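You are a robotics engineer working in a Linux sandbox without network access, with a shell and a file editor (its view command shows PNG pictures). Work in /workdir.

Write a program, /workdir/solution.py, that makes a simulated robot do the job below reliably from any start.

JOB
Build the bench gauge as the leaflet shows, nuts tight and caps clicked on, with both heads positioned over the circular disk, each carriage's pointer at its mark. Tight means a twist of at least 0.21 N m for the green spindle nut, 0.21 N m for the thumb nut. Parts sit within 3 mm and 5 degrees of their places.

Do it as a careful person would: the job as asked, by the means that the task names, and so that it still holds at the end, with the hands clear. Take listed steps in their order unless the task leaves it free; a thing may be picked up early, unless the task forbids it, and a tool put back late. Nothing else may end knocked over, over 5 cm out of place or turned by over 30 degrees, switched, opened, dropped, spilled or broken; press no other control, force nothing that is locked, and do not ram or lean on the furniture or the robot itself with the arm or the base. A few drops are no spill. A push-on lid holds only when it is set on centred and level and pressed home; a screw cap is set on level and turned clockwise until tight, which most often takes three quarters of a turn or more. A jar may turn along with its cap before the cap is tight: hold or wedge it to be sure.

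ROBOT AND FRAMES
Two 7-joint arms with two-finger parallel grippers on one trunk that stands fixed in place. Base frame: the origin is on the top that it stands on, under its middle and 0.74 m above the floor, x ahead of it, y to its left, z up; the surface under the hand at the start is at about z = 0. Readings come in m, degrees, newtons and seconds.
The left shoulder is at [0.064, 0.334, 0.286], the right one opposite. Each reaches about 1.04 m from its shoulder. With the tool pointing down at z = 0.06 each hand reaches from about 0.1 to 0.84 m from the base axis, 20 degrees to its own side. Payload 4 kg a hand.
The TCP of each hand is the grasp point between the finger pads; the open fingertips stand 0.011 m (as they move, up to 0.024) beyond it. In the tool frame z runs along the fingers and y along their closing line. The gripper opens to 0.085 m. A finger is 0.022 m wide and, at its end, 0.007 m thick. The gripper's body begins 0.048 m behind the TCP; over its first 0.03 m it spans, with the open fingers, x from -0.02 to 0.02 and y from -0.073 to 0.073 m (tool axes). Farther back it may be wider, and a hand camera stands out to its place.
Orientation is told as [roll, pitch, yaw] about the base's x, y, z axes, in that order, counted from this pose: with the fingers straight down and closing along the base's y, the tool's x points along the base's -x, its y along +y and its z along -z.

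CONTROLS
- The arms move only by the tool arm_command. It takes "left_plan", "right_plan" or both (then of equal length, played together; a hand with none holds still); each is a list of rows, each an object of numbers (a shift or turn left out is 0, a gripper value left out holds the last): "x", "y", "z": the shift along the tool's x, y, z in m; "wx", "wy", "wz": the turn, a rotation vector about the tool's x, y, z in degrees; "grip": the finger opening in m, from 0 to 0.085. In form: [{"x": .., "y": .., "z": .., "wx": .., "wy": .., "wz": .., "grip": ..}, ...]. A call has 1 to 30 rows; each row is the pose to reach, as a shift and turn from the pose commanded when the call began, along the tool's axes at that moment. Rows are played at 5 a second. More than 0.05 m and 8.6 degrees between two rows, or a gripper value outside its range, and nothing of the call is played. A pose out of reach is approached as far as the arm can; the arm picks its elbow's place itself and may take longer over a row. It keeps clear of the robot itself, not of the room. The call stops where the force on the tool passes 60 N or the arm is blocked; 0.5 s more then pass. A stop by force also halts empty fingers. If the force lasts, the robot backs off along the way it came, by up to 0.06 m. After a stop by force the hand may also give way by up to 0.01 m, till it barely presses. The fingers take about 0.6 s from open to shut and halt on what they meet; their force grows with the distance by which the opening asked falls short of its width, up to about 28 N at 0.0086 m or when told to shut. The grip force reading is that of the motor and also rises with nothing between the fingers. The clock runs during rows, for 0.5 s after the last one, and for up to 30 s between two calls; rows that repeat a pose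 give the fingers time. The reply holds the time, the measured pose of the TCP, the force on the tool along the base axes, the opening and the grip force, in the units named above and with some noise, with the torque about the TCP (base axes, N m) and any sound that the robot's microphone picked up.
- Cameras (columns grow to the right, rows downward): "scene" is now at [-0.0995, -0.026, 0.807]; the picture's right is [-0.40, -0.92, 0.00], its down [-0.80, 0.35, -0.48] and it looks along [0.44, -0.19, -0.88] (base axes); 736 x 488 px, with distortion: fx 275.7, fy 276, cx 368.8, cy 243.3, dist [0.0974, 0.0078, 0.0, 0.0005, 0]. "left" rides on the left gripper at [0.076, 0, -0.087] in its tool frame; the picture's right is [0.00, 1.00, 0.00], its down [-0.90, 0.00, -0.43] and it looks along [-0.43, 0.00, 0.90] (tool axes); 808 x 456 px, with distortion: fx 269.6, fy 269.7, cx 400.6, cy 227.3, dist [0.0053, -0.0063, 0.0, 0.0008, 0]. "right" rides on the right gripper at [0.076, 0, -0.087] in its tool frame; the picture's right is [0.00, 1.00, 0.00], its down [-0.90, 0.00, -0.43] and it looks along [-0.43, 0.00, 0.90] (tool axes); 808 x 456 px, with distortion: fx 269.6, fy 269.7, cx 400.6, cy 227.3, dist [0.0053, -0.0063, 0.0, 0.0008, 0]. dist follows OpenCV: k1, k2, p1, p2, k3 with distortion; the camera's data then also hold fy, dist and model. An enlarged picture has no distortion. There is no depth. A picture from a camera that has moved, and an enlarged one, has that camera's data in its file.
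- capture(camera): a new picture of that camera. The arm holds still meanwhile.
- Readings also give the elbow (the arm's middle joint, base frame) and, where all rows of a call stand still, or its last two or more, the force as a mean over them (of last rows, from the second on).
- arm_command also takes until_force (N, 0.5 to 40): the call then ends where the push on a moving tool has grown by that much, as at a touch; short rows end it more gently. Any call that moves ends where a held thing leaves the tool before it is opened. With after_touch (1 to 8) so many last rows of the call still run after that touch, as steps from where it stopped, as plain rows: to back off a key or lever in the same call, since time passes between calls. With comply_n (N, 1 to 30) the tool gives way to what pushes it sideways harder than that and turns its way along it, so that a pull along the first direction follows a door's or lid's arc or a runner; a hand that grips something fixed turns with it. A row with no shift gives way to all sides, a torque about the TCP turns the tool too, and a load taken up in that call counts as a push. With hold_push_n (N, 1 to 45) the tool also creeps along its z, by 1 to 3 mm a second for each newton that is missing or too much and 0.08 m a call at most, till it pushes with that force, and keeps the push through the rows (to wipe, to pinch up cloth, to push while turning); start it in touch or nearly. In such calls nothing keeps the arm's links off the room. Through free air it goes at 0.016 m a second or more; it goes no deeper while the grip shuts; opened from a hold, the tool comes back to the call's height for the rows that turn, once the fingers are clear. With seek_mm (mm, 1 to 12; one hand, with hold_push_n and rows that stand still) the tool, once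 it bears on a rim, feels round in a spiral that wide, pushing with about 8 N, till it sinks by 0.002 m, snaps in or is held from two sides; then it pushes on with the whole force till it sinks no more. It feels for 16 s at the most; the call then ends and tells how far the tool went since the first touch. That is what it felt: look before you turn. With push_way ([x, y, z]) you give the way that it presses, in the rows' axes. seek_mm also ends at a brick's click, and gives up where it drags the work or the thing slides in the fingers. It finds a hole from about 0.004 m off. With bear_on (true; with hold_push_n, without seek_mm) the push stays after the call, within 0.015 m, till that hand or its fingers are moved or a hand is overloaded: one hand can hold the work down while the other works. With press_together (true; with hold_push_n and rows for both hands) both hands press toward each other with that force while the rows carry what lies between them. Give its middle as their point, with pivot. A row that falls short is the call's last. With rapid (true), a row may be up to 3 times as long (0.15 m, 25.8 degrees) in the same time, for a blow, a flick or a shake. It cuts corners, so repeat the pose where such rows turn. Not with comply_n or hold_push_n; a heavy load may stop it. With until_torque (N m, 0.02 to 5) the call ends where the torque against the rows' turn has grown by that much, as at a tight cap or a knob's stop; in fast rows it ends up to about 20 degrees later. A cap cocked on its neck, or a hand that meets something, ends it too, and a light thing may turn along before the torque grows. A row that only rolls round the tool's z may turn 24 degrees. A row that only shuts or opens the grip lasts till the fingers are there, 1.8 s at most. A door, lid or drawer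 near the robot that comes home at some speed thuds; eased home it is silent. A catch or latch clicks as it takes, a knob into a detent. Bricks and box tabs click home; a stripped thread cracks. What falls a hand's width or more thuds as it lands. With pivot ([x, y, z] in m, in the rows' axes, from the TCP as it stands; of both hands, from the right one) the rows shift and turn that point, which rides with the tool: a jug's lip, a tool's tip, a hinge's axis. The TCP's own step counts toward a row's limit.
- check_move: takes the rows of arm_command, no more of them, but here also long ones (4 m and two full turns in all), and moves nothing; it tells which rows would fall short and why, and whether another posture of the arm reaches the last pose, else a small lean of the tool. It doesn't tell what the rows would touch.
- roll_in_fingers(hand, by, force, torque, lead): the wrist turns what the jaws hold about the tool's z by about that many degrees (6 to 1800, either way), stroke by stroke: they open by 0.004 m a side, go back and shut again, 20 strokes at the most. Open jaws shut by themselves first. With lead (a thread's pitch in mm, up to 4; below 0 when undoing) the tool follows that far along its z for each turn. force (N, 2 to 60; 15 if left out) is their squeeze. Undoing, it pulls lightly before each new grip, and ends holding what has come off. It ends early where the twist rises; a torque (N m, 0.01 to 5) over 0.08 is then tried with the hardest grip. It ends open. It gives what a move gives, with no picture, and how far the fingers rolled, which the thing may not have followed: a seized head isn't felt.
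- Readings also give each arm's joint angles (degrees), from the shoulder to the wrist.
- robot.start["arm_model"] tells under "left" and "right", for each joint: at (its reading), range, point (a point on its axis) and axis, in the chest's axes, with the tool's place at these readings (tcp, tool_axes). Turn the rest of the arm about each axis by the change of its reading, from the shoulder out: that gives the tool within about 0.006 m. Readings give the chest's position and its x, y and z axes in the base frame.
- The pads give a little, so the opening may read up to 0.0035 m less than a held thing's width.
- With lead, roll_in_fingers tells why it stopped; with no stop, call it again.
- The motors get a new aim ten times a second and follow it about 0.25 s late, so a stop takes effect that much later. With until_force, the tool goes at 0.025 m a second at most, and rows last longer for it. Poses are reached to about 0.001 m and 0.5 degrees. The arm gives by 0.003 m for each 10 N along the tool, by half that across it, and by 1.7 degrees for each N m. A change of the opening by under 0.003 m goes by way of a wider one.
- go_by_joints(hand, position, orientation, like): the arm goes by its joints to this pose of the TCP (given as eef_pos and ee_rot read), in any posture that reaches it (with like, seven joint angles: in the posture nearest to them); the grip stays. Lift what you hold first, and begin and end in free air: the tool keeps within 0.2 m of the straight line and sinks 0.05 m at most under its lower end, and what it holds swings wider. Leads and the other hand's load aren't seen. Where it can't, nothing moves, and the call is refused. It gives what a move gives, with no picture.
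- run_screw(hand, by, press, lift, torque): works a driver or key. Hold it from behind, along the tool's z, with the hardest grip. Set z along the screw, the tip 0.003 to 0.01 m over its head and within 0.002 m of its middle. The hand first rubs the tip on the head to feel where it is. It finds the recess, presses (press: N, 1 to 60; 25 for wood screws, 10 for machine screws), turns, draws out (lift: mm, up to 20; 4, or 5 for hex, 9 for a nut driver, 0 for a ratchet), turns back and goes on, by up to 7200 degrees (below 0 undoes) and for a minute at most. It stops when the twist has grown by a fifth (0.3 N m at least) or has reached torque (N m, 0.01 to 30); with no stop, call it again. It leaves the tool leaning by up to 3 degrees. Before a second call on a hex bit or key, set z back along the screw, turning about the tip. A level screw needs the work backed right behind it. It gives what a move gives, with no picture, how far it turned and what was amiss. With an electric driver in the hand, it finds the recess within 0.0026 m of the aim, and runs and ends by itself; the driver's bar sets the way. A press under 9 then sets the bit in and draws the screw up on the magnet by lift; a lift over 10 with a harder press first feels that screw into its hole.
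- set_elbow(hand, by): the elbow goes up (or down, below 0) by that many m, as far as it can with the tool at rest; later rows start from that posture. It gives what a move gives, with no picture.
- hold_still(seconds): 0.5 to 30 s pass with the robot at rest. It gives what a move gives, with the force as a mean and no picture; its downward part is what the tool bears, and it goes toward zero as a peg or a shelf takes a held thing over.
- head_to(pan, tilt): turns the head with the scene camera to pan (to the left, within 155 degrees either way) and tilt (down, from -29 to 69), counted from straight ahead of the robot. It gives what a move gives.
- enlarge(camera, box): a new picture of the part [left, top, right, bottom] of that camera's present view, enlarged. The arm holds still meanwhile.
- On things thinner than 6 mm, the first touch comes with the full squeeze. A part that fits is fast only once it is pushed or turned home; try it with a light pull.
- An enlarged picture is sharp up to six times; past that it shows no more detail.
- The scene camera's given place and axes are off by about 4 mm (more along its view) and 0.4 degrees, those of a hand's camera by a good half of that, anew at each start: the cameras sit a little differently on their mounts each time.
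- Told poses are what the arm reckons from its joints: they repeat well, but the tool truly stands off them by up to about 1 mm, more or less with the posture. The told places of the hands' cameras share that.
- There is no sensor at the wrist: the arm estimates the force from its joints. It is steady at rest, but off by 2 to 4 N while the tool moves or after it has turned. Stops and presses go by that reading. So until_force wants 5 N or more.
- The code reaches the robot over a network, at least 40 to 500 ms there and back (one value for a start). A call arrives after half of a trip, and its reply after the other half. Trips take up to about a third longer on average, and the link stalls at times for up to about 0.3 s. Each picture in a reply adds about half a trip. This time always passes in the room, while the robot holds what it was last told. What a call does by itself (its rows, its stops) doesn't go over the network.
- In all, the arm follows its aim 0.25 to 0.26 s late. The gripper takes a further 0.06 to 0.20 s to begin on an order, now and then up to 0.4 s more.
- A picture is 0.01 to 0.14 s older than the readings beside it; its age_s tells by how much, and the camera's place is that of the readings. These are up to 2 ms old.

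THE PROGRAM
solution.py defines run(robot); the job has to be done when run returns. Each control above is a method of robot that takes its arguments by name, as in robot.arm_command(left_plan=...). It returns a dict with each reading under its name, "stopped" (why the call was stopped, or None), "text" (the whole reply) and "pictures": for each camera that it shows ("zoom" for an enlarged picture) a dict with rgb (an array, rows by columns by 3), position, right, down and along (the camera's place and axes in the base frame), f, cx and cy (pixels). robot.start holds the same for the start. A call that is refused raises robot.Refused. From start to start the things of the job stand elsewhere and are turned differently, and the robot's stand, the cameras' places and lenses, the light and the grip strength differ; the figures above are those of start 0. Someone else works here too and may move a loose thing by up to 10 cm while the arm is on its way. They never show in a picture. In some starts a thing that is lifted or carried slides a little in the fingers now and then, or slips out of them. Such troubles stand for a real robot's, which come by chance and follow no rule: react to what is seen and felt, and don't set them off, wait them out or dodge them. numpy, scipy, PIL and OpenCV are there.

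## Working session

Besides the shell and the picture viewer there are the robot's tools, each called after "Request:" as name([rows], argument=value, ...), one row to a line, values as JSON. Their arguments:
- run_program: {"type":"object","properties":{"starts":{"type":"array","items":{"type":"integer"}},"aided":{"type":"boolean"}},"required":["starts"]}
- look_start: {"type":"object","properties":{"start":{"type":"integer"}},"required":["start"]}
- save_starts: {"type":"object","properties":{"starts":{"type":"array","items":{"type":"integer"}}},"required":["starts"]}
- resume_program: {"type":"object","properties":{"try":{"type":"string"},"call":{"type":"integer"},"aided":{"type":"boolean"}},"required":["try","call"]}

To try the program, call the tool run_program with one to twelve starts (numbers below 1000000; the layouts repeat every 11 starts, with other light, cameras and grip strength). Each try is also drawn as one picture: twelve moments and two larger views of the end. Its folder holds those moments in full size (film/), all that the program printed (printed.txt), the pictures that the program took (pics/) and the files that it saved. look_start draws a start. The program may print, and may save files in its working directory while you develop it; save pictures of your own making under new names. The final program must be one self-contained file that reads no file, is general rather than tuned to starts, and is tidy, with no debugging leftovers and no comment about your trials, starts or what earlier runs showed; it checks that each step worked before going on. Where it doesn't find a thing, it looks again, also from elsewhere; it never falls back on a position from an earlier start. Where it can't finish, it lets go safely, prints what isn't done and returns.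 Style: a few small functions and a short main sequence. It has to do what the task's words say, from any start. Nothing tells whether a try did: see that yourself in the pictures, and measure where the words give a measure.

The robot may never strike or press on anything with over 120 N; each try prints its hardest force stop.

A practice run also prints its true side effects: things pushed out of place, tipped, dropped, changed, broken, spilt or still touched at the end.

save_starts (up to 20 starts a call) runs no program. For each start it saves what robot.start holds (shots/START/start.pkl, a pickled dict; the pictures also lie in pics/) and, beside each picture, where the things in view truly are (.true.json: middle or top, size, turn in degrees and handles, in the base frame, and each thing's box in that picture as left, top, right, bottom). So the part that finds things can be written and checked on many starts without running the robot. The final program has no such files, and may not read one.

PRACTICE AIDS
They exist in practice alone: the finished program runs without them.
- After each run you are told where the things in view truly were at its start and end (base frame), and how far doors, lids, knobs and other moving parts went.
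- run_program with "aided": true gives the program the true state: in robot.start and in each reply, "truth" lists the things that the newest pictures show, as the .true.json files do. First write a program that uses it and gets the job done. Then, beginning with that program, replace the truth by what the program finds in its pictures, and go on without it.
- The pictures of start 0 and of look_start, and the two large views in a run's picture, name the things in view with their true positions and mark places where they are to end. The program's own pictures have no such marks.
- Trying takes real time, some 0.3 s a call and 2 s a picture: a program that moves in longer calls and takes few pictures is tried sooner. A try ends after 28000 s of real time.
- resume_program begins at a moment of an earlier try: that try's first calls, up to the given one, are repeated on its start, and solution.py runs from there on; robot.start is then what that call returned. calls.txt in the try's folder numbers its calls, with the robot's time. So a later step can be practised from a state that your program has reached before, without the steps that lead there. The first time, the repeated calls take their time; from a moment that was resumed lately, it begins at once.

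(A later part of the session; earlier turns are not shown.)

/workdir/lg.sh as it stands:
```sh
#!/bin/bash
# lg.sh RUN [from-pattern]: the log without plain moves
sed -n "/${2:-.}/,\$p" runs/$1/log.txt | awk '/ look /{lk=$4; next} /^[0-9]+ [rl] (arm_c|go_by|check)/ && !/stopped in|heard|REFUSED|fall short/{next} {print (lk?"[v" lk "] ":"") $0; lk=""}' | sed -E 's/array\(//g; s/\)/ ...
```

```bash
cd /workdir; cat dev/h_hand.py
```

```text
# ---------------------------------------------------------------- choosing a grasp

HOVER = 0.08                            # the hand looks at a thing from so far before it grips
LET_GO = 0.008                          # how much the fingers open to let go


@dataclass
class Site:
    """Where a thing belongs; entry is how far above that its foot clears what it goes onto."""
    pose: Pose
    entry: float = 0.0

    def holds(self, pose):
        """Whether a thing at that pose has gone on, if not all the way."""
        return apart(pose.at, self.pose.at) < 5 * MM and pose.tilt < 10 and abs(self.short(pose)) < self.entry - 1 * MM

    def short(self, pose):
        return pose.at[2] - self.pose.at[2]


@dataclass
class Plan:
    arm: Arm
    start: Pose                         # the thing's pose, spun about its axis to suit the grasp
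    grasp: Pose                         # the tool in the thing's frame
    opening: float
    skew: Pose                          # the fingers close from so far off that grasp, and bring the thing in line
    site: Site = None
    way: list = None                    # from high up to where the hand looks
    approach: list = None               # from there to the grip

    @property
    def grip(self):
        return self.start @ self.grasp @ self.skew


def alike(kind, pose):
    """The poses that make no difference to a thing."""
    if 30 < pose.tilt < 150:
        pose = Pose(pose.at, turn(UP, bearing(pose.axes[:, 2])) @ turn(Y, pose.tilt))
        return [pose, pose.spun(180)]
    return [pose.spun(spin) for spin in np.arange(0, 360, kind.period or 15)]


def skews(kind):
    """For tight corners: (offset, extra opening) to close on a low thing from one side, or tipped sideways."""
    pad = (tip_reach(kind.width) - 7 * MM) * UP
    angle = min(np.degrees(np.arcsin((kind.height - 6 * MM) / (kind.width + 12 * MM))), 20)
    return [skew for side in (-1, 1) for skew in ((Pose(side * 0.016 * Y), 0.032),
                                                  (Pose(pad, turn(X, side * angle)) @ Pose(-pad), 0))]


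def grasp_of(thing, yaw, lean, tips, spot, skew):
    """The tool's pose in a thing's frame, with the lower corner of the pads on it but clear of its support."""
    kind, axes = thing.kind, tool(yaw, lean)
    point = vec(spot, 0, (tips + 7) * MM)
    pad = vec(-8 * MM * np.sin(np.radians(lean)), 0, tip_reach(kind.width) - 7 * MM)
    grasp = Pose(point - axes @ pad, axes)
    corners = np.array(list(product((-0.011, 0.011), np.array([-1, 1]) * (kind.width / 2 + 0.011), [tip_reach(kind.width)])))
    start = min(alike(kind, thing.pose), key=lambda pose: (pose @ grasp).axes[2, 2])
    lacking = thing.pose.of(kind.skin)[:, 2].min() + 2 * MM - (start @ grasp @ skew).of(corners)[:, 2].min()
    return grasp + max(lacking, 0) * start.axes[2]


def ease(arm, pose, opening, room):
    """A cost for a pose of the hand, by posture and by how crowded it is there; None if it cannot be taken."""
    if pose.axes[2, 2] > -0.5 or not STRETCH[0] < arm.chain.stretch(pose) < STRETCH[1]:
        return None
    left = gaps(pose, opening, room)
    angles = arm.chain.posture(pose) if left.min() >= 0 else None
    if angles is None:
        return None
    return strain(arm, pose, angles) + 0.03 * abs(angles[6]) + 1.5 * np.exp(-left / (4 * MM)).sum()


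def best_few(options):
    return sorted((option for option in options if option[0] is not None), key=lambda option: option[0])[:4]


def plans(cell, thing, sites, straight=False):
    """Ways to take a thing to one of the sites, those with the least lean first."""
    kind, room, emptied = thing.kind, cell.room(), cell.room([thing])
    yaws = {0: (0,), 120: range(0, 120, 15), 360: (0, 180)}[kind.period]
    plain = [(Pose(np.zeros(3)), 0)]
    skewed = skews(kind) if kind.height < 0.025 and thing.pose.tilt < 30 else []
    rounds = [(0, plain), (15, plain), (30, plain), (0, skewed), (15, skewed), (45, plain), (30, skewed), (55, plain),
              (45, skewed), (75, plain), (90, plain), (110, plain), (135, plain)]
    for size, offsets in rounds[:1] if straight else rounds:
        options = []
        for arm, lean, yaw, tips, spot, (skew, extra) in product(cell.arms.values(), {size, -size}, yaws, kind.tips,
                                                                 kind.spots, offsets):
            grasp = grasp_of(thing, yaw, lean, tips, spot, skew)
            ways = (Plan(arm, pose, grasp, kind.width + spare + extra, skew)
                    for pose, spare in product(alike(kind, thing.pose), (0.014, 0.007)))
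            picks = best_few((ease(arm, plan.grip, plan.opening, room), plan) for plan in ways if plan.opening <= OPEN)
            places = picks and best_few((ease(arm, pose @ grasp, kind.width + LET_GO, emptied), Site(pose, site.entry))
                                        for site in sites for pose in alike(kind, site.pose))
            habit = 6 * kind.tips.index(tips) + 6 * kind.spots.index(spot) + 4 * arm.parked
            options += [(habit + cost + 8 * (plan.opening - extra < kind.width + 0.01), plan, places)
                        for cost, plan in picks if places]
        for _, plan, places in sorted(options, key=lambda option: option[0] + option[2][0][0])[:16]:
            if lead_in(plan, kind, room):
                plan.site = next((site for _, site in places if can_deliver(plan, site, kind, emptied)), None)
                if plan.site:
                    yield plan


def above(site, grasp):
    return site.pose @ grasp + (site.entry + 0.01) * UP


def lead_in(plan, kind, room):
    """Find the way down to a grip, with a place on it from which the camera sees the thing."""
    arm, grip, top = plan.arm, plan.grip, plan.start.of(kind.paint[:, :3] * 0.9) + 0.004 * UP
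    others = Room([solid for solid in room.solids if length(solid.pose.at - plan.start.of(kind.middle)) > kind.radius])
    rising = ascent(arm, grip.backed(HOVER), plan.opening, room) if passable(arm, [grip, grip.backed(HOVER)], plan.opening, room) else None
    rising = [grip, *rising] if rising else ascent(arm, grip, plan.opening, room)
    dense = [grip, *between(rising, 0.01, 10)] if rising else []
    for k, pose in enumerate(dense):
        if HOVER - 0.005 < length(pose.at - grip.at) < 0.2 and others.hides(top, pose.of(CAMERA.at)).mean() < 0.15:
            passed = [p for p in rising if any(length(p.at - q.at) < 1e-6 for q in dense[:k])]
            plan.way, plan.approach = rising[len(passed):][::-1] + [pose], passed[::-1]
            return True
    return False


def can_deliver(plan, site, kind, room):
    """Whether there is a way from a grip to a site, with room there for the hand to let go and leave."""
    arm, end = plan.arm, site.pose @ plan.grasp
    if site.holds(plan.start):
        return length(swing_between(plan.start.axes, site.pose.axes)) < 10
    return (passable(arm, [above(site, plan.grasp), end, end.backed(HOVER)], kind.width + LET_GO, room)
            and carry_way(arm, plan.grip, above(site, plan.grasp), kind, plan.grasp, room))


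def checked_way(arm, lead, site, kind, grasp, room):
    """A way from the end of some poses to a site that the robot agrees to, if need be wider round its shoulders."""
    for radius in (64, 80, 100):
        way = carry_way(arm, lead[-1], above(site, grasp), kind, grasp, room + shoulders(radius, 285 - radius))
        if way and arm.reaches(lead + way):
            return way
    return None


def free_sites(cell, thing, near, tilt=0, drop=0.0):
    """Clear places on the bench where a thing can be put down and gripped from straight above."""
    kind, room, right = thing.kind, cell.room([thing]), cell.arms["right"]
    points = [vec(x, y, 0) for x in np.arange(0.22, 0.485 - kind.radius, 0.02) for y in np.arange(-0.74, 0.3, 0.02)]
    points = [p for p in points if 0.29 < right.chain.stretch(Pose(p + 0.03 * UP, DOWN)) < 0.66
              and Room(room.solids[1:]).distance(p + np.outer((0.005, 0.08, 0.15), UP)).min() > kind.radius + 0.045]
    foot = dict(kind.rests_on).get(tilt, 0) + drop
    return [Site(Pose(p + foot * UP, turn(UP, yaw) @ turn(Y, tilt)), 0.002) for p in sorted(points, key=lambda p: apart(p, near))[:12:4]
            for yaw in (range(0, 360, 45) if tilt or kind.period == 360 else (0,))]


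# ---------------------------------------------------------------- taking and placing

class Load:
    """A thing in the fingers."""

    def __init__(self, cell, arm, thing, grasp):
        self.cell, self.arm, self.thing, self.kind, self.grasp = cell, arm, thing, thing.kind, grasp
        self.fast = False                   # whether it may have caught on its stud or pin

    @property
    def pose(self):
        return self.arm.pose @ self.grasp.inverse()

    @property
    def held(self):
        return abs(self.arm.width - self.kind.width + 1.5 * MM) < 4 * MM

    def check(self):
        """Look whether the thing has slid in the fingers, and reckon with where it is now."""
        arm, kind, expected = self.arm, self.kind, self.pose
        pivot = arm.pose.of(vec(0, 0, tip_reach(kind.width) - 7 * MM))
        view = arm.look(expected.of(kind.height / 2 * UP), 0.035 + max(kind.height, 2 * kind.radius))
        room, (x, y, z) = Room(SURROUNDINGS), arm.pose.axes.T
        outline = outline_in(view, kind, expected, room)[0]
        guesses = [Pose(pivot + (dx * x + dz * z) * MM, turn(y, pitch)) @ (expected + -pivot)
                   for dx, dz, pitch in product(range(-9, 10, 2), range(-5, 12, 2), range(-20, 21, 4))]
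        guesses.sort(key=lambda pose: -agreement(view, moved(outline, pose), 6.0))
        moves = np.array([[*x * MM, 0, 0, 0], [*z * MM, 0, 0, 0], [0, 0, 0, *y * 0.08 / max(kind.height, 2 * kind.radius)]])
        stayed = fit(kind, expected, [view], room, moves[:1])
        slid = max((fit(kind, pose, [view], room, moves) for pose in [expected, *guesses[:4]]), key=lambda t: t.score)
        log('inhand', kind.name, [(round(t.score, 2), np.round((t.pose.at - expected.at) @ arm.pose.axes / MM, 1), round(float(swing_between(expected.axes, t.pose.axes) @ (y @ expected.axes)), 1)) for t in (stayed, slid)])
        found = slid if slid.score > stayed.score + 0.12 else stayed
        if found.score > SURE and (found is slid or length(found.pose.at - expected.at) > 0.7 * MM):
            self.grasp = found.pose.inverse() @ arm.pose

    def carry(self, site):
        """Bring the thing above a site, ready to go down."""
        arm = self.arm
        way = checked_way(arm, [arm.aim], site, self.kind, self.grasp, self.cell.room([self.thing]))
        if way is None:
            raise Mishap(f"there is no way to carry the {self.kind.name}")
        arm.go(way, step=0.035)
        self.check()

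    def lower(self, site, force=7):
        """Line the thing up over a site and lower it till it bears."""
        arm, end = self.arm, site.pose @ self.grasp
        if not site.holds(self.pose):
            arm.go([end + (site.entry + 3 * MM) * UP], step=0.01, swing=4.0)
            arm.settle(end + (site.entry + 3 * MM) * UP)
        arm.follow([end + -2 * MM * UP], step=0.005, until_force=force)
        if not self.held:
            raise Mishap(f"the {self.kind.name} left the fingers")

    def feel(self, force=12):
        """Feel for the way in where the thing bears on a rim, and push it on."""
        self.arm.play([{}] * 3, hold_push_n=force, seek_mm=4, push_way=(-self.arm.pose.axes[2]).tolist())
        self.arm.reaim()

    def release(self):
        """Let go and draw back to where the camera sees the thing."""
        arm, self.thing.pose = self.arm, self.pose
        arm.grip(self.kind.width + LET_GO)
        arm.reaim()
        arm.go([arm.aim.backed(0.025)], step=0.013)
        arm.go([arm.aim.backed(HOVER - 0.025)] * 2)


def close_look(cell, arm, thing):
    """A thing found anew near where it is thought to be, from where the hand is."""
    kind = thing.kind
    view = arm.look(thing.pose.of(kind.height / 2 * UP), 0.04 + max(kind.height, 2 * kind.radius))
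    return match(kind, [thing.pose], view, cell.room([thing]), 0.008), view


def take(cell, thing, options):
    """Grip a thing by the first plan that the arm can follow; returns the load and its site, or None."""
    kind = thing.kind
    for _, plan in zip(range(6), options):
        try:
            cell.travel(plan.arm, plan.way, plan.opening)
            if plan.site.holds(plan.start) or checked_way(plan.arm, plan.approach, plan.site, kind, plan.grasp, cell.room([thing])):
                break
        except Mishap as mishap:
            print(mishap)
    else:
        return None
    arm, thing.pose = plan.arm, plan.start
    found, _ = close_look(cell, arm, thing)
    log('take', show(found), 'was', show(thing), arm.side, 'lean', round(180 - plan.grasp.tilt), plan.opening)
    if found.score < SURE:
        cell.lose(thing, thing.pose.at)
        raise Mishap(f"the {kind.name} is not where it was")
    change, thing.pose = found.pose @ plan.start.inverse(), found.pose
    *approach, grip = [change @ pose for pose in plan.approach]
    if apart(grip.at, plan.grip.at) > 1.5 * MM and not passable(arm, [arm.aim, *approach, grip], plan.opening, cell.room(), -1 * MM):
        raise Mishap(f"the {kind.name} needs another grasp")
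    approach = approach if approach and length(approach[-1].at - grip.at) < 0.025 else approach + [grip.backed(0.022)]
    arm.go(approach, step=0.02)
    blocked = arm.follow([grip], step=0.006, until_force=10)
    if not blocked:
        arm.settle(grip)
        arm.grip(0)
    grasp = thing.pose.inverse() @ arm.pose @ plan.skew.inverse()
    load = Load(cell, arm, thing, grasp + (grasp.axes[:, 1] @ (plan.grasp.at - grasp.at)) * grasp.axes[:, 1])
    if blocked or not load.held:
        arm.grip(plan.opening)
        arm.follow([*approach[::-1], plan.way[-1]], step=0.02)
        cell.lose(thing, thing.pose.at)
        raise Mishap(f"the fingers did not get the {kind.name}")
    return load, plan.site


def put_down(load, site):
    load.carry(site)
    load.lower(site, force=6)
    load.release()
    foot = dict(load.kind.rests_on[:1]).get(round(site.pose.tilt, 1), 0)
    load.thing.pose = Pose(at_height(load.thing.pose.at, foot), site.pose.axes)


def get_rid_of(load):
    """After a mishap: put a thing that is still held down on the bench, or else on what lies under it."""
    cell, arm, thing, kind = load.cell, load.arm, load.thing, load.kind
    for site in free_sites(cell, thing, arm.pose.at) if load.held else ():
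        options = [(ease(arm, pose @ load.grasp, kind.width + LET_GO, cell.room([thing])), pose) for pose in alike(kind, site.pose)]
        for _, pose in best_few(options)[:2]:
            try:
                if load.held:
                    return put_down(load, Site(pose, site.entry))
            except Mishap as mishap:
                print(mishap)
    if load.held:
        arm.follow([arm.aim + -arm.aim.at[2] * UP], step=0.005, until_force=6)
        load.release()
    else:
        arm.grip(kind.width + LET_GO)
    cell.lose(thing, arm.pose.at)


def loose(cell, kind):
    """A thing of a kind that is not fitted yet, with its pose known well enough to plan a grasp."""
    if all(thing.fitted for thing in cell.all(kind)):
        hunt(cell, kind)
    thing = max((thing for thing in cell.all(kind) if not thing.fitted), key=lambda thing: thing.pose.at[0])
    if kind.height > 0.05 or thing.pose.tilt > 30 or thing.pose.at[2] > 5 * MM:
        found = measure(cell, thing)
        log('measured', show(found), 'was', show(thing))
        if found.score < SURE:
            cell.lose(thing, thing.pose.at)
            raise Mishap(f"the {kind.name} is not where it was")
        thing.pose = found.pose
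    return thing


def fetch(cell, thing, site):
    """Take a thing in a grasp that suits the site, after putting it elsewhere if no grasp does."""
    kind = thing.kind
    for _ in range(4):
        taken = take(cell, thing, plans(cell, thing, [site], kind.straight))
        if taken:
            return taken
        for tilt, drop in [(0, 0), *product(dict(kind.rests_on[:1]), (0.001, 0.005, 0.011))]:
            taken = taken or take(cell, thing, plans(cell, thing, free_sites(cell, thing, thing.pose.at, tilt, drop)))
        if not taken:
            break
        try:
            put_down(*taken)
        except Mishap:
            get_rid_of(taken[0])
            raise
        thing = loose(cell, kind)
    raise Mishap(f"no grasp was found for the {kind.name}")
```

```bash
cd /workdir; cat dev/i_job.py dev/dbg.py
```

```text
# ---------------------------------------------------------------- the steps of the leaflet

PITCH = 1.25                            # of the studs' thread, in mm
TIGHT = 0.21                            # N m
STROKE = 72                             # the wrist rolls so far to either side of its middle


def slide_on(load, site):
    """Lower a thing till it is home, feeling for the way in where it stops short."""
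    load.lower(site)
    for _ in range(2):
        if site.short(load.pose) > 1.5 * MM:
            load.feel()
    log('short', load.kind.name, (load.pose.at - site.pose.at) / MM)
    if site.short(load.pose) > max(site.entry - 4 * MM, 1.5 * MM):
        load.arm.go([above(site, load.grasp)], step=0.01)
        raise Mishap(f"the {load.kind.name} did not go on")


def rolls(begin, end):
    return [{"wz": float(angle)} for angle in np.linspace(begin, end, int(abs(end - begin) / 23) + 2)[1:]]


def spin_down(load, site, depth):
    """Run a nut down its stud by light strokes of the wrist, each about the stud's own axis."""
    arm, width = load.arm, load.kind.width
    centre = Pose(at_height(site.pose.at, arm.aim.at[2]), tool(bearing(-arm.aim.axes[:, 0])))
    back = arm.reading("joint angles")[6] - STROKE
    begin, end, sunk = 0.0, max(back + 2 * STROKE, 48.0), 0.0
    arm.go([arm.aim + -1 * MM * UP])
    while sunk < depth:
        rows = [*rolls(0, end - begin), {"wz": float(end - begin), "grip": width + LET_GO}, *rolls(end - begin, back - begin)]
        if arm.play(rows)["stopped"]:
            return arm.reaim()
        sunk += (end - begin) / 360 * PITCH * MM
        arm.reaim(arm.aim.spun(back - begin))
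        arm.go([centre.spun(back) + -sunk * UP])
        arm.grip(width - 4.5 * MM)
        begin, end = back, back + 2 * STROKE


def screw_on(load, site):
    """Set a nut on its stud and turn it till it is tight."""
    arm, name = load.arm, load.kind.name
    if not site.holds(load.pose) and (np.hypot(*load.grasp.inverse().at[:2]) > 1.2 * MM or load.grasp.tilt < 177):
        raise Mishap(f"the {name} sits askew in the fingers")
    load.lower(site, force=6)
    log('short', name, site.short(load.pose) / MM)
    if not site.holds(load.pose):
        load.feel(8)
    if not site.holds(load.pose):
        raise Mishap(f"the {name} did not go on")
    load.fast = True
    spin_down(load, site, site.short(load.pose) - 1.2 * MM)
    for torque in (*[TIGHT + 0.07] * 3, *[TIGHT + 0.02] * 3):
        reply = arm.call("roll_in_fingers", hand=arm.side, by=400, force=15, torque=torque, lead=PITCH)
        arm.reaim()
        arm.go([Pose(at_height(site.pose.at, (site.pose @ load.grasp).at[2]), tool(bearing(-arm.aim.axes[:, 0])))])
        if "rose to the torque" in reply["text"]:
            log('short', name, site.short(load.pose) / MM)
            return nip_up(arm)
    raise Mishap(f"the {name} did not come tight")


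def nip_up(arm):
    """A last slow stroke with the hardest grip, till the fingers slip on the nut."""
    if arm.reading("joint angles")[6] < -100:
        arm.go([arm.aim.spun(-60)])
    arm.grip(0)
    arm.follow([arm.aim.spun(24)], swing=3.0)


def click_on(load, site):
    """Set a cap on its pin and press it till it clicks."""
    arm = load.arm
    arm.heard.clear()
    load.lower(site, force=6)
    log('short', load.kind.name, site.short(load.pose) / MM)
    if site.short(load.pose) > 5 * MM:
        load.feel(8)
    if site.short(load.pose) > 5 * MM:
        arm.go([above(site, load.grasp)], step=0.01)
        raise Mishap(f"the {load.kind.name} did not go on")
    load.fast, touch = True, arm.aim
    for depth, force in ((0.009, 28), (0.013, 34), (0.016, 40)):
        if any("snap" in noise for noise in arm.heard):
            return
        arm.follow([touch + -depth * UP], step=0.002, until_force=force)
        arm.go([Pose(at_height(touch.at, min(arm.pose.at[2] + 1 * MM, touch.at[2])), touch.axes)], step=0.004)
        log('short', load.kind.name, site.short(load.pose) / MM, arm.heard)


def seated(thing, site):
    turned = thing.kind.period and wrap(bearing(thing.pose.axes[:, 0]) - bearing(site.pose.axes[:, 0]), thing.kind.period)
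    return site.holds(thing.pose) and abs(site.short(thing.pose)) < 2.2 * MM and max(thing.pose.tilt, abs(turned)) < 4.5


def confirm(cell, arm, thing, site):
    """Look whether a thing that was let go of sits in its place; a second view settles any doubt."""
    thing.pose = site.pose
    found, view = close_look(cell, arm, thing)
    log('confirm', show(found), (found.pose.at - site.pose.at) / MM)
    if found.score < SURE or apart(found.pose.at, site.pose.at) > 1.2 * MM:
        found = measure(cell, thing, [view])
        log('confirm2', show(found), (found.pose.at - site.pose.at) / MM)
    if found.score < SURE:
        cell.lose(thing, site.pose.at)
        raise Mishap(f"the {thing.kind.name} did not stay in its place")
    thing.pose = found.pose
    if not seated(thing, site):
        raise Mishap(f"the {thing.kind.name} does not sit right")


def site_on(cell, base, place, entry):
    """A level site at a place, given in mm, on a thing; one that can shift is looked at anew."""
    kind = base.kind
    view = kind is not FLANGE and cell.view(base.middle, 0.13, 0.04 + 2 * kind.radius)
    found = view and match(kind, [base.pose], view, cell.room([base]), 0.008)
    if found: log('base', show(found), (found.pose.at - base.pose.at) / MM)
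    if found and found.score > SURE:
        base.pose = found.pose
    return Site(Pose(base.pose.of(vec(*place) * MM)).spun(bearing(base.pose.axes[:, 0])), entry * MM)


def fit_part(cell, kind, base, place, entry, fasten=slide_on):
    """Fetch a part, fit it on another and check it; tries again after a mishap."""
    for _ in range(8):
        load = None
        try:
            site, thing = site_on(cell, base, place, entry), loose(cell, kind)
            if fasten is not slide_on or not seated(thing, site):
                load, site = fetch(cell, thing, site)
                if not site.holds(load.pose):
                    load.carry(site)
                fasten(load, site)
                arm, thing = load.arm, load.thing
                load, _ = None, load.release()
                confirm(cell, arm, thing, site)
            thing.fitted = True
            thing.pose = Pose(at_height(thing.pose.at, site.pose.at[2])).spun(bearing(thing.pose.axes[:, 0]))
            return thing
        except Mishap as mishap:
            print(mishap)
            if load:
                load.release() if load.fast else get_rid_of(load)
    raise Failed(f"the {kind.name} could not be fitted")


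def pointer_error(cell, colour):
    """How far a carriage has to go along the rail to its mark; notes where the carriage is."""
    carriage, = cell.all(CARRIAGES[colour])
    rail = Pose(cell.gauge.of(vec(RAIL, 0.04 * SIDES[colour], 0)), cell.gauge.axes)
    eyes = []
    for _ in range(3):
        point = (rail.of(vec(-0.05, 0, 0.15)) + carriage.pose.of(vec(0, 0, 0.15))) / 2
        view = cell.view(point + 0.03 * UP, 0.09, 0.12 + apart(rail.at, carriage.pose.at), unlike=eyes)
        if view is None:
            break
        eyes.append(view.origin)
        room = cell.room([carriage])
        mark = match(MARKS[colour], [rail], view, room, 0.03)
        found = match(carriage.kind, [Pose(carriage.pose.at, rail.axes)], view, room, 0.01)
        found = fit(carriage.kind, Pose(found.pose.at, rail.axes), [view], room, SLIDES)
        log('pointer', show(mark), show(found))
        if min(mark.score, found.score) > SURE:
            carriage.pose = found.pose
            return (mark.pose.at - found.pose.at) @ rail.axes[:, 1]
    raise Failed(f"the {colour} carriage and its mark were not seen")


def push_carriage(cell, carriage, distance):
    """Grip a carriage by its sides and slide it along the rail."""
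    kind, room, shift = carriage.kind, cell.room([carriage]), distance * cell.gauge.axes[:, 1]
    opening = kind.width + 0.012
    for arm, yaw in product(cell.arms.values(), (180, 0)):
        grip = carriage.pose @ Pose(vec(0.022, 0, kind.tips[0] * MM + tip_reach(kind.width)), tool(yaw))
        way = ascent(arm, grip.backed(0.05), opening, room)
        if way and passable(arm, [grip.backed(0.05), grip, grip + shift, (grip + shift).backed(0.05)], opening, room):
            break
    else:
        raise Failed(f"the {kind.name} is out of reach")
    cell.travel(arm, way[::-1], opening)
    arm.go([grip], step=0.008, until_force=10)
    arm.settle(grip)
    arm.grip(0)
    arm.follow([grip + shift], step=0.008, until_force=25)
    lag = ((grip + shift).at - arm.pose.at) @ unit(shift)
    if 0.3 * MM < lag < 4 * MM:
        arm.play([arm.row(arm.aim + lag * unit(shift))])
    carriage.pose = carriage.pose + (arm.pose.at - grip.at) @ unit(shift) * unit(shift)
    arm.grip(opening)
    arm.reaim()
    arm.go([arm.aim.backed(0.06)], step=0.03)


def set_carriage(cell, colour, tolerance=0.9 * MM):
    carriage, = cell.all(CARRIAGES[colour])
    for _ in range(5):
        error = pointer_error(cell, colour)
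        if abs(error) < tolerance:
            return carriage
        try:
            push_carriage(cell, carriage, error)
        except Mishap as mishap:
            print(mishap)
        tolerance += 0.2 * MM
    raise Failed(f"the {colour} carriage's pointer is not at its mark")


def build(cell):
    """The leaflet's steps in their order; yields the name of each before it is done."""
    take_stock(cell)
    spindle = Thing(FLANGE, cell.gauge.spun(180))
    yield "spacer ring"
    fit_part(cell, RING, spindle, (0, 0, 40), 78)
    yield "turntable"
    turntable = fit_part(cell, TURNTABLE, spindle, (0, 0, 50), 68)
    yield "disk rests"
    for pin in PINS:
        fit_part(cell, REST, turntable, (*pin, 10), 9)
    yield "disk"
    fit_part(cell, DISK, spindle, (0, 0, 78), 40)
    yield "clamp collar"
    fit_part(cell, COLLAR, spindle, (0, 0, 98), 20)
    yield "spindle nut"
    fit_part(cell, GREEN_NUT, spindle, (0, 0, 108), 11, screw_on)
    yield "carriages"
    carriages = [set_carriage(cell, colour) for colour in SIDES]
    yield "brackets"
    brackets = [fit_part(cell, BRACKET, carriage, (34.7, 0, 154), 21) for carriage in carriages]
    yield "thumb nuts"
    for colour, bracket in zip(SIDES, brackets):
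        fit_part(cell, THUMB_NUT, bracket, (-34.7, 0, 12), 11, screw_on)
        set_carriage(cell, colour, 1.2 * MM)
    yield "heads"
    heads = [fit_part(cell, kind, bracket, (40.8, 0, -50), 62) for kind, bracket in zip(HEADS, brackets)]
    yield "caps"
    for kind, head in zip(CAPS, heads):
        fit_part(cell, kind, head, (0, 0, head.kind.height / MM - PEG), PEG + 1, click_on)
    yield "last check of the pointers"
    for colour in SIDES:
        set_carriage(cell, colour, 1.5 * MM)


def run(robot):
    cell, step = Cell(robot), "finding the parts"
    try:
        for step in build(cell):
            log('=====', step, cell.arms['right'].reply['t'], round(time.time() - T0))
            if step == 'spacer ring': [log(show(t)) for t in cell.things]
        print("The gauge is built.")
    except (Failed, Mishap) as trouble:
        print(f"Not done: {step} and all that follows, because {trouble}.")
    except Exception: traceback.print_exc(file=LOG); print('EXC')
    for arm in cell.arms.values():
        try:
            cell.park(arm)
        except Mishap as mishap:
            print(mishap)


import pickle, time, traceback
np.set_printoptions(precision=4, suppress=True, linewidth=200)
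N=[0]; T0=time.time()
_look=Arm.look
def look(self,point,span):
    v=_look(self,point,span); N[0]+=1
    pickle.dump((v.picture,self.fix,self.bias,[(s.pose.at,s.pose.axes,s.half,s.round) for s in v.hand],point,(self.pose.at,self.pose.axes),self.reply.get('truth')),open(f'v{N[0]:03d}.pkl','wb'))
    return v
Arm.look=look
LOG=open('log.txt','w')
def log(*a): print(*a,file=LOG,flush=True)
_call=Arm.call
NC=[0]
def call(self,control,**a):
    NC[0]+=1
    try: r=_call(self,control,**a)
    except Exception as e:
        log(NC[0],self.side,control,'REFUSED',e); raise
    s=self.side
    if control=='hold_still' and a['seconds']==0.5: pass
    elif control=='enlarge': log(NC[0],s[0],'look',N[0]+1)
    elif control=='check_move': log(NC[0],s[0],'check',r['text'][:200])
    else:
        extra=[l for l in r['text'].split('\n') if not l.startswith(('t:','left_','right_','chest','head pan')) and 'joints allow' not in l and not l.startswith(('hardest','stops so'))]
        log(NC[0],s[0],control[:5],{k:v for k,v in a.items() if k in('until_force','hold_push_n','seek_mm','by')} or '','t',r['t'],np.round(self.pose.at*1000,1),r[s+'_ee_rot'],'F',r[s+'_wrist_force'],'w',r[s+'_grip_width'],'j3',r[s+'_joint angles'][2],'j7',r[s+'_joint angles'][6],'ex',r[s+'_elbow'][0],'tz',r[s+'_ft_torque'][2],[l.replace('; the commanded pose is now the measured one','').replace(' changed by as much as was asked; the commanded pose now lies on the row\'s line, as far along as the tool got','') for l in extra] or '')
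    return r
Arm.call=call
_print=print
def print(*a,**k):
    _print(*a,**k)
    if 'file' not in k: log('##',*a)
def show(t): return f'{t.kind.name} {np.round(t.pose.at*1000,1)} yaw {bearing(t.pose.axes[:,0]):.1f} tilt {t.pose.tilt:.1f} s {t.score:.2f}'
_ls=least_squares
def least_squares(f,x,**k):
    r=_ls(f,x,**k); log('calib',r.x*1000,np.round(r.fun[:-7],1)); return r
```

```bash
cd /workdir; ./lg.sh 022_start6 "===== spacer" 220 | head -90
```

```text
===== spacer ring 130.7 493
red carriage [ 247.6 -352.4 0. ] yaw 0.4 tilt 0.0 s 0.78
blue carriage [247.3 -85.6 0. ] yaw -0.0 tilt 0.0 s 0.69
green spindle nut [ 465.7 -160.4 0. ] yaw 0.0 tilt 0.0 s 0.86
thumb nut [264.8 20.4 0. ] yaw 0.0 tilt 0.0 s 0.83
spacer ring [ 480.5 -346.8 0. ] yaw 0.0 tilt 0.0 s 0.81
disk rest [ 96.2 -241.6 0. ] yaw 0.0 tilt 0.0 s 0.79
disk rest [ 274.6 -706.1 0. ] yaw 0.0 tilt 0.0 s 0.78
thumb nut [328.8 182.3 0. ] yaw 0.0 tilt 0.0 s 0.78
turntable [ 370.2 -579.7 0. ] yaw 20.8 tilt 0.0 s 0.74
disk [441.7 18.8 0. ] yaw 0.0 tilt 0.0 s 0.73
head bracket [ 229.8 -516.5 0. ] yaw 91.7 tilt 0.0 s 0.72
clamp collar [ 497.4 -456.9 0. ] yaw 0.0 tilt 0.0 s 0.72
filter cap [464.7 -90.5 -0. ] yaw 0.0 tilt 0.0 s 0.71
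lamp cap [ 479.6 -239.8 -0. ] yaw 0.0 tilt 0.0 s 0.70
head bracket [ 97.7 -143.2 0. ] yaw -117.0 tilt 0.0 s 0.67
sensor head [188.5 218.8 0. ] yaw 0.0 tilt 0.0 s 0.65
disk rest [ 130.3 -364.4 0. ] yaw 0.0 tilt 0.0 s 0.65
rack [184.5 105. 0. ] yaw 89.9 tilt 0.0 s 0.59
arm head [215. 79.5 0. ] yaw 0.0 tilt 0.0 s 0.41
[v23] take spacer ring [ 480.5 -346.5 0. ] yaw 180.0 tilt 0.0 s 0.66 was spacer ring [ 480.5 -346.8 0. ] yaw 180.0 tilt 0.0 s 0.81 right lean 0 0.062
[v24] inhand spacer ring [(0.58, [0.1, 0. , 0. ], 0.0, (0.61, [-0.8, 0. , 1.3], -0.8]
104 r arm_c {'until_force': 7} t 229.9 [ 324.1 -219.9 69.4] [0.0, 0.0, -164.7] F [-1.1, 0.1, 1.9] w 0.0475 j3 -5.9 j7 -13.9 ex 0.2239 tz 0.08 ['stopped in row 17 (right hand: the force on the tool']
105 r arm_c {'hold_push_n': 12, 'seek_mm': 4} t 236.0 [ 325.1 -221.1 69.5] [-0.1, 0.0, -165.6] F [-0.3, 1.0, 0.3] w 0.0475 j3 -5.8 j7 -14.0 ex 0.225 tz 0.03 ['the right tool went since the first touch: [0.0008, -0.0015, 
106 r arm_c {'hold_push_n': 12, 'seek_mm': 4} t 242.8 [ 322.9 -219.8 69.4] [-0.3, 0.4, -165.2] F [-0.3, -0.8, 0.0] w 0.0475 j3 -6.0 j7 -13.9 ex 0.223 tz 0.03 ['the right tool went since the first touch: [-0.0023, 0.0015,
short spacer ring [-1.5022 0.4363 5.6023]
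[v25] confirm spacer ring [ 323. -219.7 40. ] yaw -164.9 tilt 0.0 s 0.61 [-1.7908 0.3604 0. ]
[v26] confirm2 spacer ring [ 323.3 -219.5 40.7] yaw -165.0 tilt 0.4 s 0.59 [-1.4656 0.5841 0.7047]
===== turntable 255.9 637
[v27] take turntable [ 370.2 -579.6 0. ] yaw 140.8 tilt 0.0 s 0.63 was turntable [ 370.2 -579.7 0. ] yaw 140.8 tilt 0.0 s 0.74 right lean 0 0.057499999999999996
[v28] inhand turntable [(0.55, [ 0.7, -0. , 0. ], 0.0, (0.62, [1.2, 0. , 0. ], 1.5]
130 r arm_c {'until_force': 7} t 282.0 [ 323.5 -220.2 85.1] [0.1, 0.0, -179.8] F [0.6, -0.8, -2.5] w 0.044 j3 -9.0 j7 -30.6 ex 0.209 tz -0.04 ['stopped in row 15 (right hand: the force on the tool']
short turntable [-0.8975 -0.1089 -0.1999]
[v29] confirm turntable [ 324.7 -220.2 50. ] yaw -179.6 tilt 0.0 s 0.62 [-0.0919 -0.1356 0. ]
===== disk rests 287.2 707
[v30] base turntable [ 324.7 -219.9 50. ] yaw 179.6 tilt 0.0 s 0.72 [0.0048 0.2474 0. ]
[v31] take disk rest [ 274.2 -705.7 0. ] yaw 120.0 tilt 0.0 s 0.82 was disk rest [ 274.6 -706.1 0. ] yaw 120.0 tilt 0.0 s 0.78 right lean 15 0.03
[v32] inhand disk rest [(0.6, [-0.3, -0. , 0. ], 0.0, (0.6, [ 0.1, 0. , -0.5], 0.3]
158 r arm_c {'until_force': 7} t 326.4 [ 278.8 -219.7 93.5] [0.0, -14.7, 179.8] F [-0.4, -0.5, 1.0] w 0.0156 j3 -24.3 j7 -30.3 ex 0.2439 tz -0.04 ['stopped in row 3 (right hand: the force on the tool']
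short disk rest [-0.1198 -0.1152 -0.3097]
[v33] confirm disk rest [ 275.9 -219.8 60. ] yaw 179.6 tilt 0.0 s 0.77 [-0.3175 -0.2756 0. ]
[v34] base turntable [ 325.2 -219.6 50. ] yaw -179.6 tilt 0.0 s 0.70 [0.5548 0.2916 0. ]
174 r check right hand would fall short: row 1, 2 (row 1: the arm would meet the robot's body; short by 0.016 m and 0.0 degrees; another posture of the arm reaches the last pose
175 r check right hand would fall short: row 1, 2 (row 1: the arm would meet the robot's body; short by 0.016 m and 0.0 degrees; another posture of the arm reaches the last pose
176 r check right hand would fall short: row 1, 2 (row 1: the arm would meet the robot's body; short by 0.016 m and 0.0 degrees; another posture of the arm reaches the last pose
178 r check right hand would fall short: row 1, 2 (row 1: the arm would meet the robot's body; short by 0.015 m and 0.0 degrees; another posture of the arm reaches the last pose
179 r check right hand would fall short: row 1, 2 (row 1: the arm would meet the robot's body; short by 0.015 m and 0.0 degrees; another posture of the arm reaches the last pose
180 r check right hand would fall short: row 1, 2 (row 1: the arm would meet the robot's body; short by 0.015 m and 0.0 degrees; another posture of the arm reaches the last pose
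182 r check right hand would fall short: row 1, 2 (row 1: the arm would meet the robot's body; short by 0.013 m and 0.0 degrees; another posture of the arm reaches the last pose
183 r check right hand would fall short: row 1, 2 (row 1: the arm would meet the robot's body; short by 0.013 m and 0.0 degrees; another posture of the arm reaches the last pose
184 r check right hand would fall short: row 1, 2 (row 1: the arm would meet the robot's body; short by 0.013 m and 0.0 degrees; another posture of the arm reaches the last pose
189 r check right hand would fall short: row 3, 4 (row 3: the arm would meet the robot's body; short by 0.036 m and 0.0 degrees; another posture of the arm reaches the last pose
190 r check right hand would fall short: row 3, 4 (row 3: the arm would meet the robot's body; short by 0.036 m and 0.0 degrees; another posture of the arm reaches the last pose
191 r check right hand would fall short: row 3, 4 (row 3: the arm would meet the robot's body; short by 0.036 m and 0.0 degrees; another posture of the arm reaches the last pose
193 r check right hand would fall short: row 1, 2 (row 1: the arm would meet the robot's body; short by 0.013 m and 0.0 degrees; another posture of the arm reaches the last pose
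194 r check right hand would fall short: row 1, 2 (row 1: the arm would meet the robot's body; short by 0.013 m and 0.0 degrees; another posture of the arm reaches the last pose
195 r check right hand would fall short: row 1, 2 (row 1: the arm would meet the robot's body; short by 0.013 m and 0.0 degrees; another posture of the arm reaches the last pose
200 r check right hand would fall short: row 3, 4 (row 3: the arm would meet the robot's body; short by 0.036 m and 0.0 degrees; another posture of the arm reaches the last pose
201 r check right hand would fall short: row 3, 4 (row 3: the arm would meet the robot's body; short by 0.036 m and 0.0 degrees; another posture of the arm reaches the last pose
202 r check right hand would fall short: row 3, 4 (row 3: the arm would meet the robot's body; short by 0.036 m and 0.0 degrees; another posture of the arm reaches the last pose
204 r check right hand would fall short: row 1, 2, 3, 4 (row 1: the arm would meet the robot's body; short by 0.016 m and 0.0 degrees; another posture of the arm reaches the last pose
205 r check right hand would fall short: row 1, 2, 3, 4 (row 1: the arm would meet the robot's body; short by 0.016 m and 0.0 degrees; another posture of the arm reaches the last pose
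206 r check right hand would fall short: row 1, 2 (row 1: the arm would meet the robot's body; short by 0.016 m and 0.0 degrees; another posture of the arm reaches the last pose
211 r check right hand would fall short: row 1, 2, 3, 4 (row 1: the arm would meet the robot's body; short by 0.015 m and 0.0 degrees; another posture of the arm reaches the last pose
212 r check right hand would fall short: row 1, 2, 3, 4 (row 1: the arm would meet the robot's body; short by 0.015 m and 0.0 degrees; another posture of the arm reaches the last pose
213 r check right hand would fall short: row 1, 2 (row 1: the arm would meet the robot's body; short by 0.015 m and 0.0 degrees; another posture of the arm reaches the last pose
215 r check right hand would fall short: row 1, 2 (row 1: the arm would meet the robot's body; short by 0.013 m and 0.0 degrees; another posture of the arm reaches the last pose
216 r check right hand would fall short: row 1, 2 (row 1: the arm would meet the robot's body; short by 0.013 m and 0.0 degrees; another posture of the arm reaches the last pose
217 r check right hand would fall short: row 1, 2 (row 1: the arm would meet the robot's body; short by 0.013 m and 0.0 degrees; another posture of the arm reaches the last pose
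222 r check right hand would fall short: row 4 (row 4: the arm would meet the robot's body; short by 0.031 m and 0.0 degrees; another posture of the arm reaches the last pose
223 r check right hand would fall short: row 4 (row 4: the arm would meet the robot's body; short by 0.031 m and 0.0 degrees; another posture of the arm reaches the last pose
224 r check right hand would fall short: row 4 (row 4: the arm would meet the robot's body; short by 0.031 m and 0.0 degrees; another posture of the arm reaches the last pose
226 r check right hand would fall short: row 1, 2 (row 1: the arm would meet the robot's body; short by 0.013 m and 0.0 degrees; another posture of the arm reaches the last pose
227 r check right hand would fall short: row 1, 2 (row 1: the arm would meet the robot's body; short by 0.013 m and 0.0 degrees; another posture of the arm reaches the last pose
228 r check right hand would fall short: row 1, 2 (row 1: the arm would meet the robot's body; short by 0.013 m and 0.0 degrees; another posture of the arm reaches the last pose
233 r check right hand would fall short: row 4 (row 4: the arm would meet the robot's body; short by 0.032 m and 0.0 degrees; another posture of the arm reaches the last pose
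234 r check right hand would fall short: row 4 (row 4: the arm would meet the robot's body; short by 0.032 m and 0.0 degrees; another posture of the arm reaches the last pose
235 r check right hand would fall short: row 4 (row 4: the arm would meet the robot's body; short by 0.032 m and 0.0 degrees; another posture of the arm reaches the last pose
237 r check right hand would fall short: row 1, 2, 3, 4 (row 1: the arm would meet the robot's body; short by 0.015 m and 0.0 degrees; another posture of the arm reaches the last pose
238 r check right hand would fall short: row 1, 2, 3, 4 (row 1: the arm would meet the robot's body; short by 0.015 m and 0.0 degrees; another posture of the arm reaches the last pose
239 r check right hand would fall short: row 1, 2 (row 1: the arm would meet the robot's body; short by 0.015 m and 0.0 degrees; another posture of the arm reaches the last pose
244 r check right hand would fall short: row 1, 2, 3, 4, 5 (row 1: the arm would meet the robot's body; short by 0.016 m and 0.0 degrees; another posture of the arm reaches the last pose
245 r check right hand would fall short: row 1, 2, 3, 4, 5 (row 1: the arm would meet the robot's body; short by 0.016 m and 0.0 degrees; another posture of the arm reaches the last pose
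246 r check right hand would fall short: row 1, 2, 3, 4, 5 (row 1: the arm would meet the robot's body; short by 0.016 m and 0.0 degrees; another posture of the arm reaches the last pose
248 r check right hand would fall short: row 1, 2 (row 1: the arm would meet the robot's body; short by 0.013 m and 0.0 degrees; another posture of the arm reaches the last pose
249 r check right hand would fall short: row 1, 2 (row 1: the arm would meet the robot's body; short by 0.013 m and 0.0 degrees; another posture of the arm reaches the last pose
250 r check right hand would fall short: row 1, 2 (row 1: the arm would meet the robot's body; short by 0.013 m and 0.0 degrees; another posture of the arm reaches the last pose
255 r check right hand would fall short: row 3, 4 (row 3: the arm would meet the robot's body; short by 0.078 m and 0.0 degrees; another posture of the arm reaches the last pose
256 r check right hand would fall short: row 3, 4 (row 3: the arm would meet the robot's body; short by 0.078 m and 0.0 degrees; another posture of the arm reaches the last pose
257 r check right hand would fall short: row 3, 4 (row 3: the arm would meet the robot's body; short by 0.078 m and 0.0 degrees; another posture of the arm reaches the last pose
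```

```bash
cd /workdir; grep -n "out of its reach" runs/022_start2/log.txt | head -10; n=$(grep -n "out of its reach" runs/022_start2/log.txt | head -1 | cut -d: -f1); sed -n "$((n-14)),$((n+22))p" runs/022_start2/log.txt | cut -c1-330
```

```text
254:## the right arm stopped: the pose is out of its reach
257:## the right arm stopped: the pose is out of its reach
260:## the right arm stopped: the pose is out of its reach
263:## the right arm stopped: the pose is out of its reach
266:## the right arm stopped: the pose is out of its reach
269:## the right arm stopped: the pose is out of its reach
272:## the right arm stopped: the pose is out of its reach
275:## the right arm stopped: the pose is out of its reach
220 r arm_c  t 509.6 [ 355.6 -221.1  112.3] [-0.3, -45.2, -134.3] F [-1.4, 0.9, -0.5] w 0.016 j3 -31.2 j7 -8.4 ex 0.388 tz 0.17 
222 r look 40
inhand disk rest [(np.float64(0.57), array([-0.9,  0. ,  0. ]), 0.0), (np.float64(0.6), array([-0.5, -0. , -0.7]), -0.2)]
223 r arm_c  t 512.6 [ 355.6 -220.3  104.5] [0.0, -44.8, -134.5] F [-0.4, 0.5, -1.0] w 0.016 j3 -31.0 j7 -8.9 ex 0.3899 tz 0.13 
224 r arm_c {'until_force': 7} t 513.9 [ 355.5 -220.5   92.9] [0.1, -44.8, -134.6] F [-1.4, -0.2, 6.1] w 0.016 j3 -30.5 j7 -9.2 ex 0.3949 tz 0.13 
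short disk rest [-0.1279 -0.4617 -0.0737]
225 r arm_c  t 515.5 [ 355.5 -220.6   92.9] [0.1, -44.6, -134.6] F [-0.6, 0.8, 1.4] w 0.0241 j3 -30.5 j7 -9.2 ex 0.3941 tz 0.24 
226 r arm_c  t 516.7 [ 367.8 -207.7  109.2] [0.1, -44.6, -134.6] F [-0.6, 0.0, -1.9] w 0.0241 j3 -30.7 j7 -8.2 ex 0.392 tz -0.07 
227 r arm_c  t 518.1 [ 395.  -180.3  148.4] [0.1, -44.6, -134.6] F [-0.6, 0.3, 0.2] w 0.0241 j3 -30.6 j7 -5.8 ex 0.3879 tz 0.0 
229 r look 41
confirm disk rest [ 349.5 -227.    60. ] yaw -134.2 tilt 0.0 s 0.79 [ 0.4408 -0.17    0.    ]
===== disk 519.4 1075
230 r arm_c  t 525.5 [ 410.7 -164.6  289.1] [0.2, -44.3, -134.5] F [-0.4, -0.2, -0.1] w 0.0241 j3 22.5 j7 25.5 ex 0.282 tz -0.03 ['right hand out of reach, approached as far as the arm can: row 3 (row 3: joint 6 at its end (1 is at the shoulder); short by 0.01 m and 1.0 degrees)']
231 r arm_c  t 526.6 [ 411.9 -164.2  277.9] [0.2, -44.4, -134.5] F [0.6, 0.3, 0.0] w 0.0241 j3 22.3 j7 25.1 ex 0.285 tz 0.05 
## the right arm stopped: the pose is out of its reach
232 r arm_c  t 529.0 [ 416.4 -159.   285.4] [0.6, -43.7, -134.3] F [-1.5, 1.1, -0.6] w 0.0241 j3 22.2 j7 25.2 ex 0.2841 tz 0.2 ['right hand out of reach, approached as far as the arm can: row 1 (row 1: joint 6 at its end (1 is at the shoulder); short by 0.02 m and 0.0 degrees)']
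233 r arm_c  t 530.0 [ 406.3 -168.7  270.6] [1.0, -43.1, -134.1] F [0.4, 1.0, -0.3] w 0.0241 j3 22.0 j7 24.7 ex 0.2749 tz 0.17 
## the right arm stopped: the pose is out of its reach
234 r arm_c  t 532.5 [ 418.7 -155.8  290.2] [1.0, -42.9, -134.0] F [-1.7, 0.2, 0.1] w 0.0241 j3 23.6 j7 26.0 ex 0.2809 tz 0.02 ['right hand out of reach, approached as far as the arm can: row 1 (row 1: joint 6 at its end (1 is at the shoulder); short by 0.004 m and 0.0 degrees)']
235 r arm_c  t 533.4 [ 416.2 -158.1  280.3] [0.9, -42.9, -134.0] F [-0.7, 0.9, 0.2] w 0.0241 j3 23.4 j7 25.7 ex 0.2799 tz 0.3 
## the right arm stopped: the pose is out of its reach
236 r arm_c  t 535.6 [ 421.9 -152.4  288. ] [0.7, -42.4, -133.9] F [-0.6, 0.1, -0.4] w 0.0241 j3 23.3 j7 25.8 ex 0.283 tz -0.05 ['right hand out of reach, approached as far as the arm can: row 1 (row 1: joint 6 at its end (1 is at the shoulder); short by 0.019 m and 0.0 degrees)']
237 r arm_c  t 536.6 [ 414.2 -161.7  274. ] [1.1, -41.8, -134.1] F [0.0, 1.0, -1.7] w 0.0241 j3 23.2 j7 25.3 ex 0.275 tz 0.1 
## the right arm stopped: the pose is out of its reach
238 r arm_c  t 538.9 [ 424.1 -150.7  291.2] [1.2, -41.5, -134.1] F [0.0, 1.3, -1.2] w 0.0241 j3 23.0 j7 25.5 ex 0.282 tz 0.0 ['right hand out of reach, approached as far as the arm can: row 1 (row 1: joint 6 at its end (1 is at the shoulder); short by 0.007 m and 0.0 degrees)']
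239 r arm_c  t 539.8 [ 420.2 -154.1  282.7] [1.1, -41.3, -134.0] F [-1.2, 1.0, -0.7] w 0.0241 j3 22.9 j7 25.3 ex 0.279 tz 0.24 
## the right arm stopped: the pose is out of its reach
240 r arm_c  t 542.1 [ 425.5 -148.   292.2] [0.9, -41.1, -133.9] F [-0.6, -1.7, -0.3] w 0.0241 j3 26.0 j7 27.0 ex 0.2789 tz -0.12 ['right hand out of reach, approached as far as the arm can: row 1 (row 1: joint 6 at its end (1 is at the shoulder); short by 0.018 m and 0.0 degrees)']
241 r arm_c  t 543.0 [ 417.1 -156.3  278.6] [0.9, -41.2, -133.9] F [-0.8, 0.2, 0.1] w 0.0241 j3 25.8 j7 26.6 ex 0.2731 tz 0.04 
## the right arm stopped: the pose is out of its reach
242 r arm_c  t 546.9 [ 426.8 -146.6  295. ] [1.4, -40.4, -134.2] F [-0.9, 1.6, -0.6] w 0.0241 j3 29.9 j7 28.6 ex 0.274 tz 0.11 ['right hand out of reach, approached as far as the arm can: row 1 (row 1: joint 6 at its end (1 is at the shoulder); short by 0.009 m and 1.0 degrees)']
243 r arm_c  t 547.9 [ 422.6 -151.7  288.9] [1.7, -39.8, -133.9] F [0.6, 1.8, 0.7] w 0.0241 j3 29.8 j7 28.5 ex 0.267 tz 0.05 
## the right arm stopped: the pose is out of its reach
244 r arm_c  t 551.1 [ 429.4 -144.4  300.6] [2.1, -39.2, -134.2] F [-1.5, 1.6, -0.9] w 0.0241 j3 29.7 j7 28.4 ex 0.2699 tz 0.22 ['right hand out of reach, approached as far as the arm can: row 1 (row 1: joint 6 at its end (1 is at the shoulder); short by 0.014 m and 0.0 degrees)']
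245 r arm_c  t 552.0 [ 424.1 -151.5  290. ] [2.5, -38.6, -134.4] F [0.5, 2.1, -0.4] w 0.0241 j3 29.7 j7 27.9 ex 0.263 tz 0.02 
## the right arm stopped: the pose is out of its reach
246 r go_by  t 556.8 [403.5  15.8 299.7] [0.0, 0.0, -119.8] F [1.2, 0.5, -0.8] w 0.0241 j3 -1.3 j7 14.7 ex 0.1919 tz -0.06 
```

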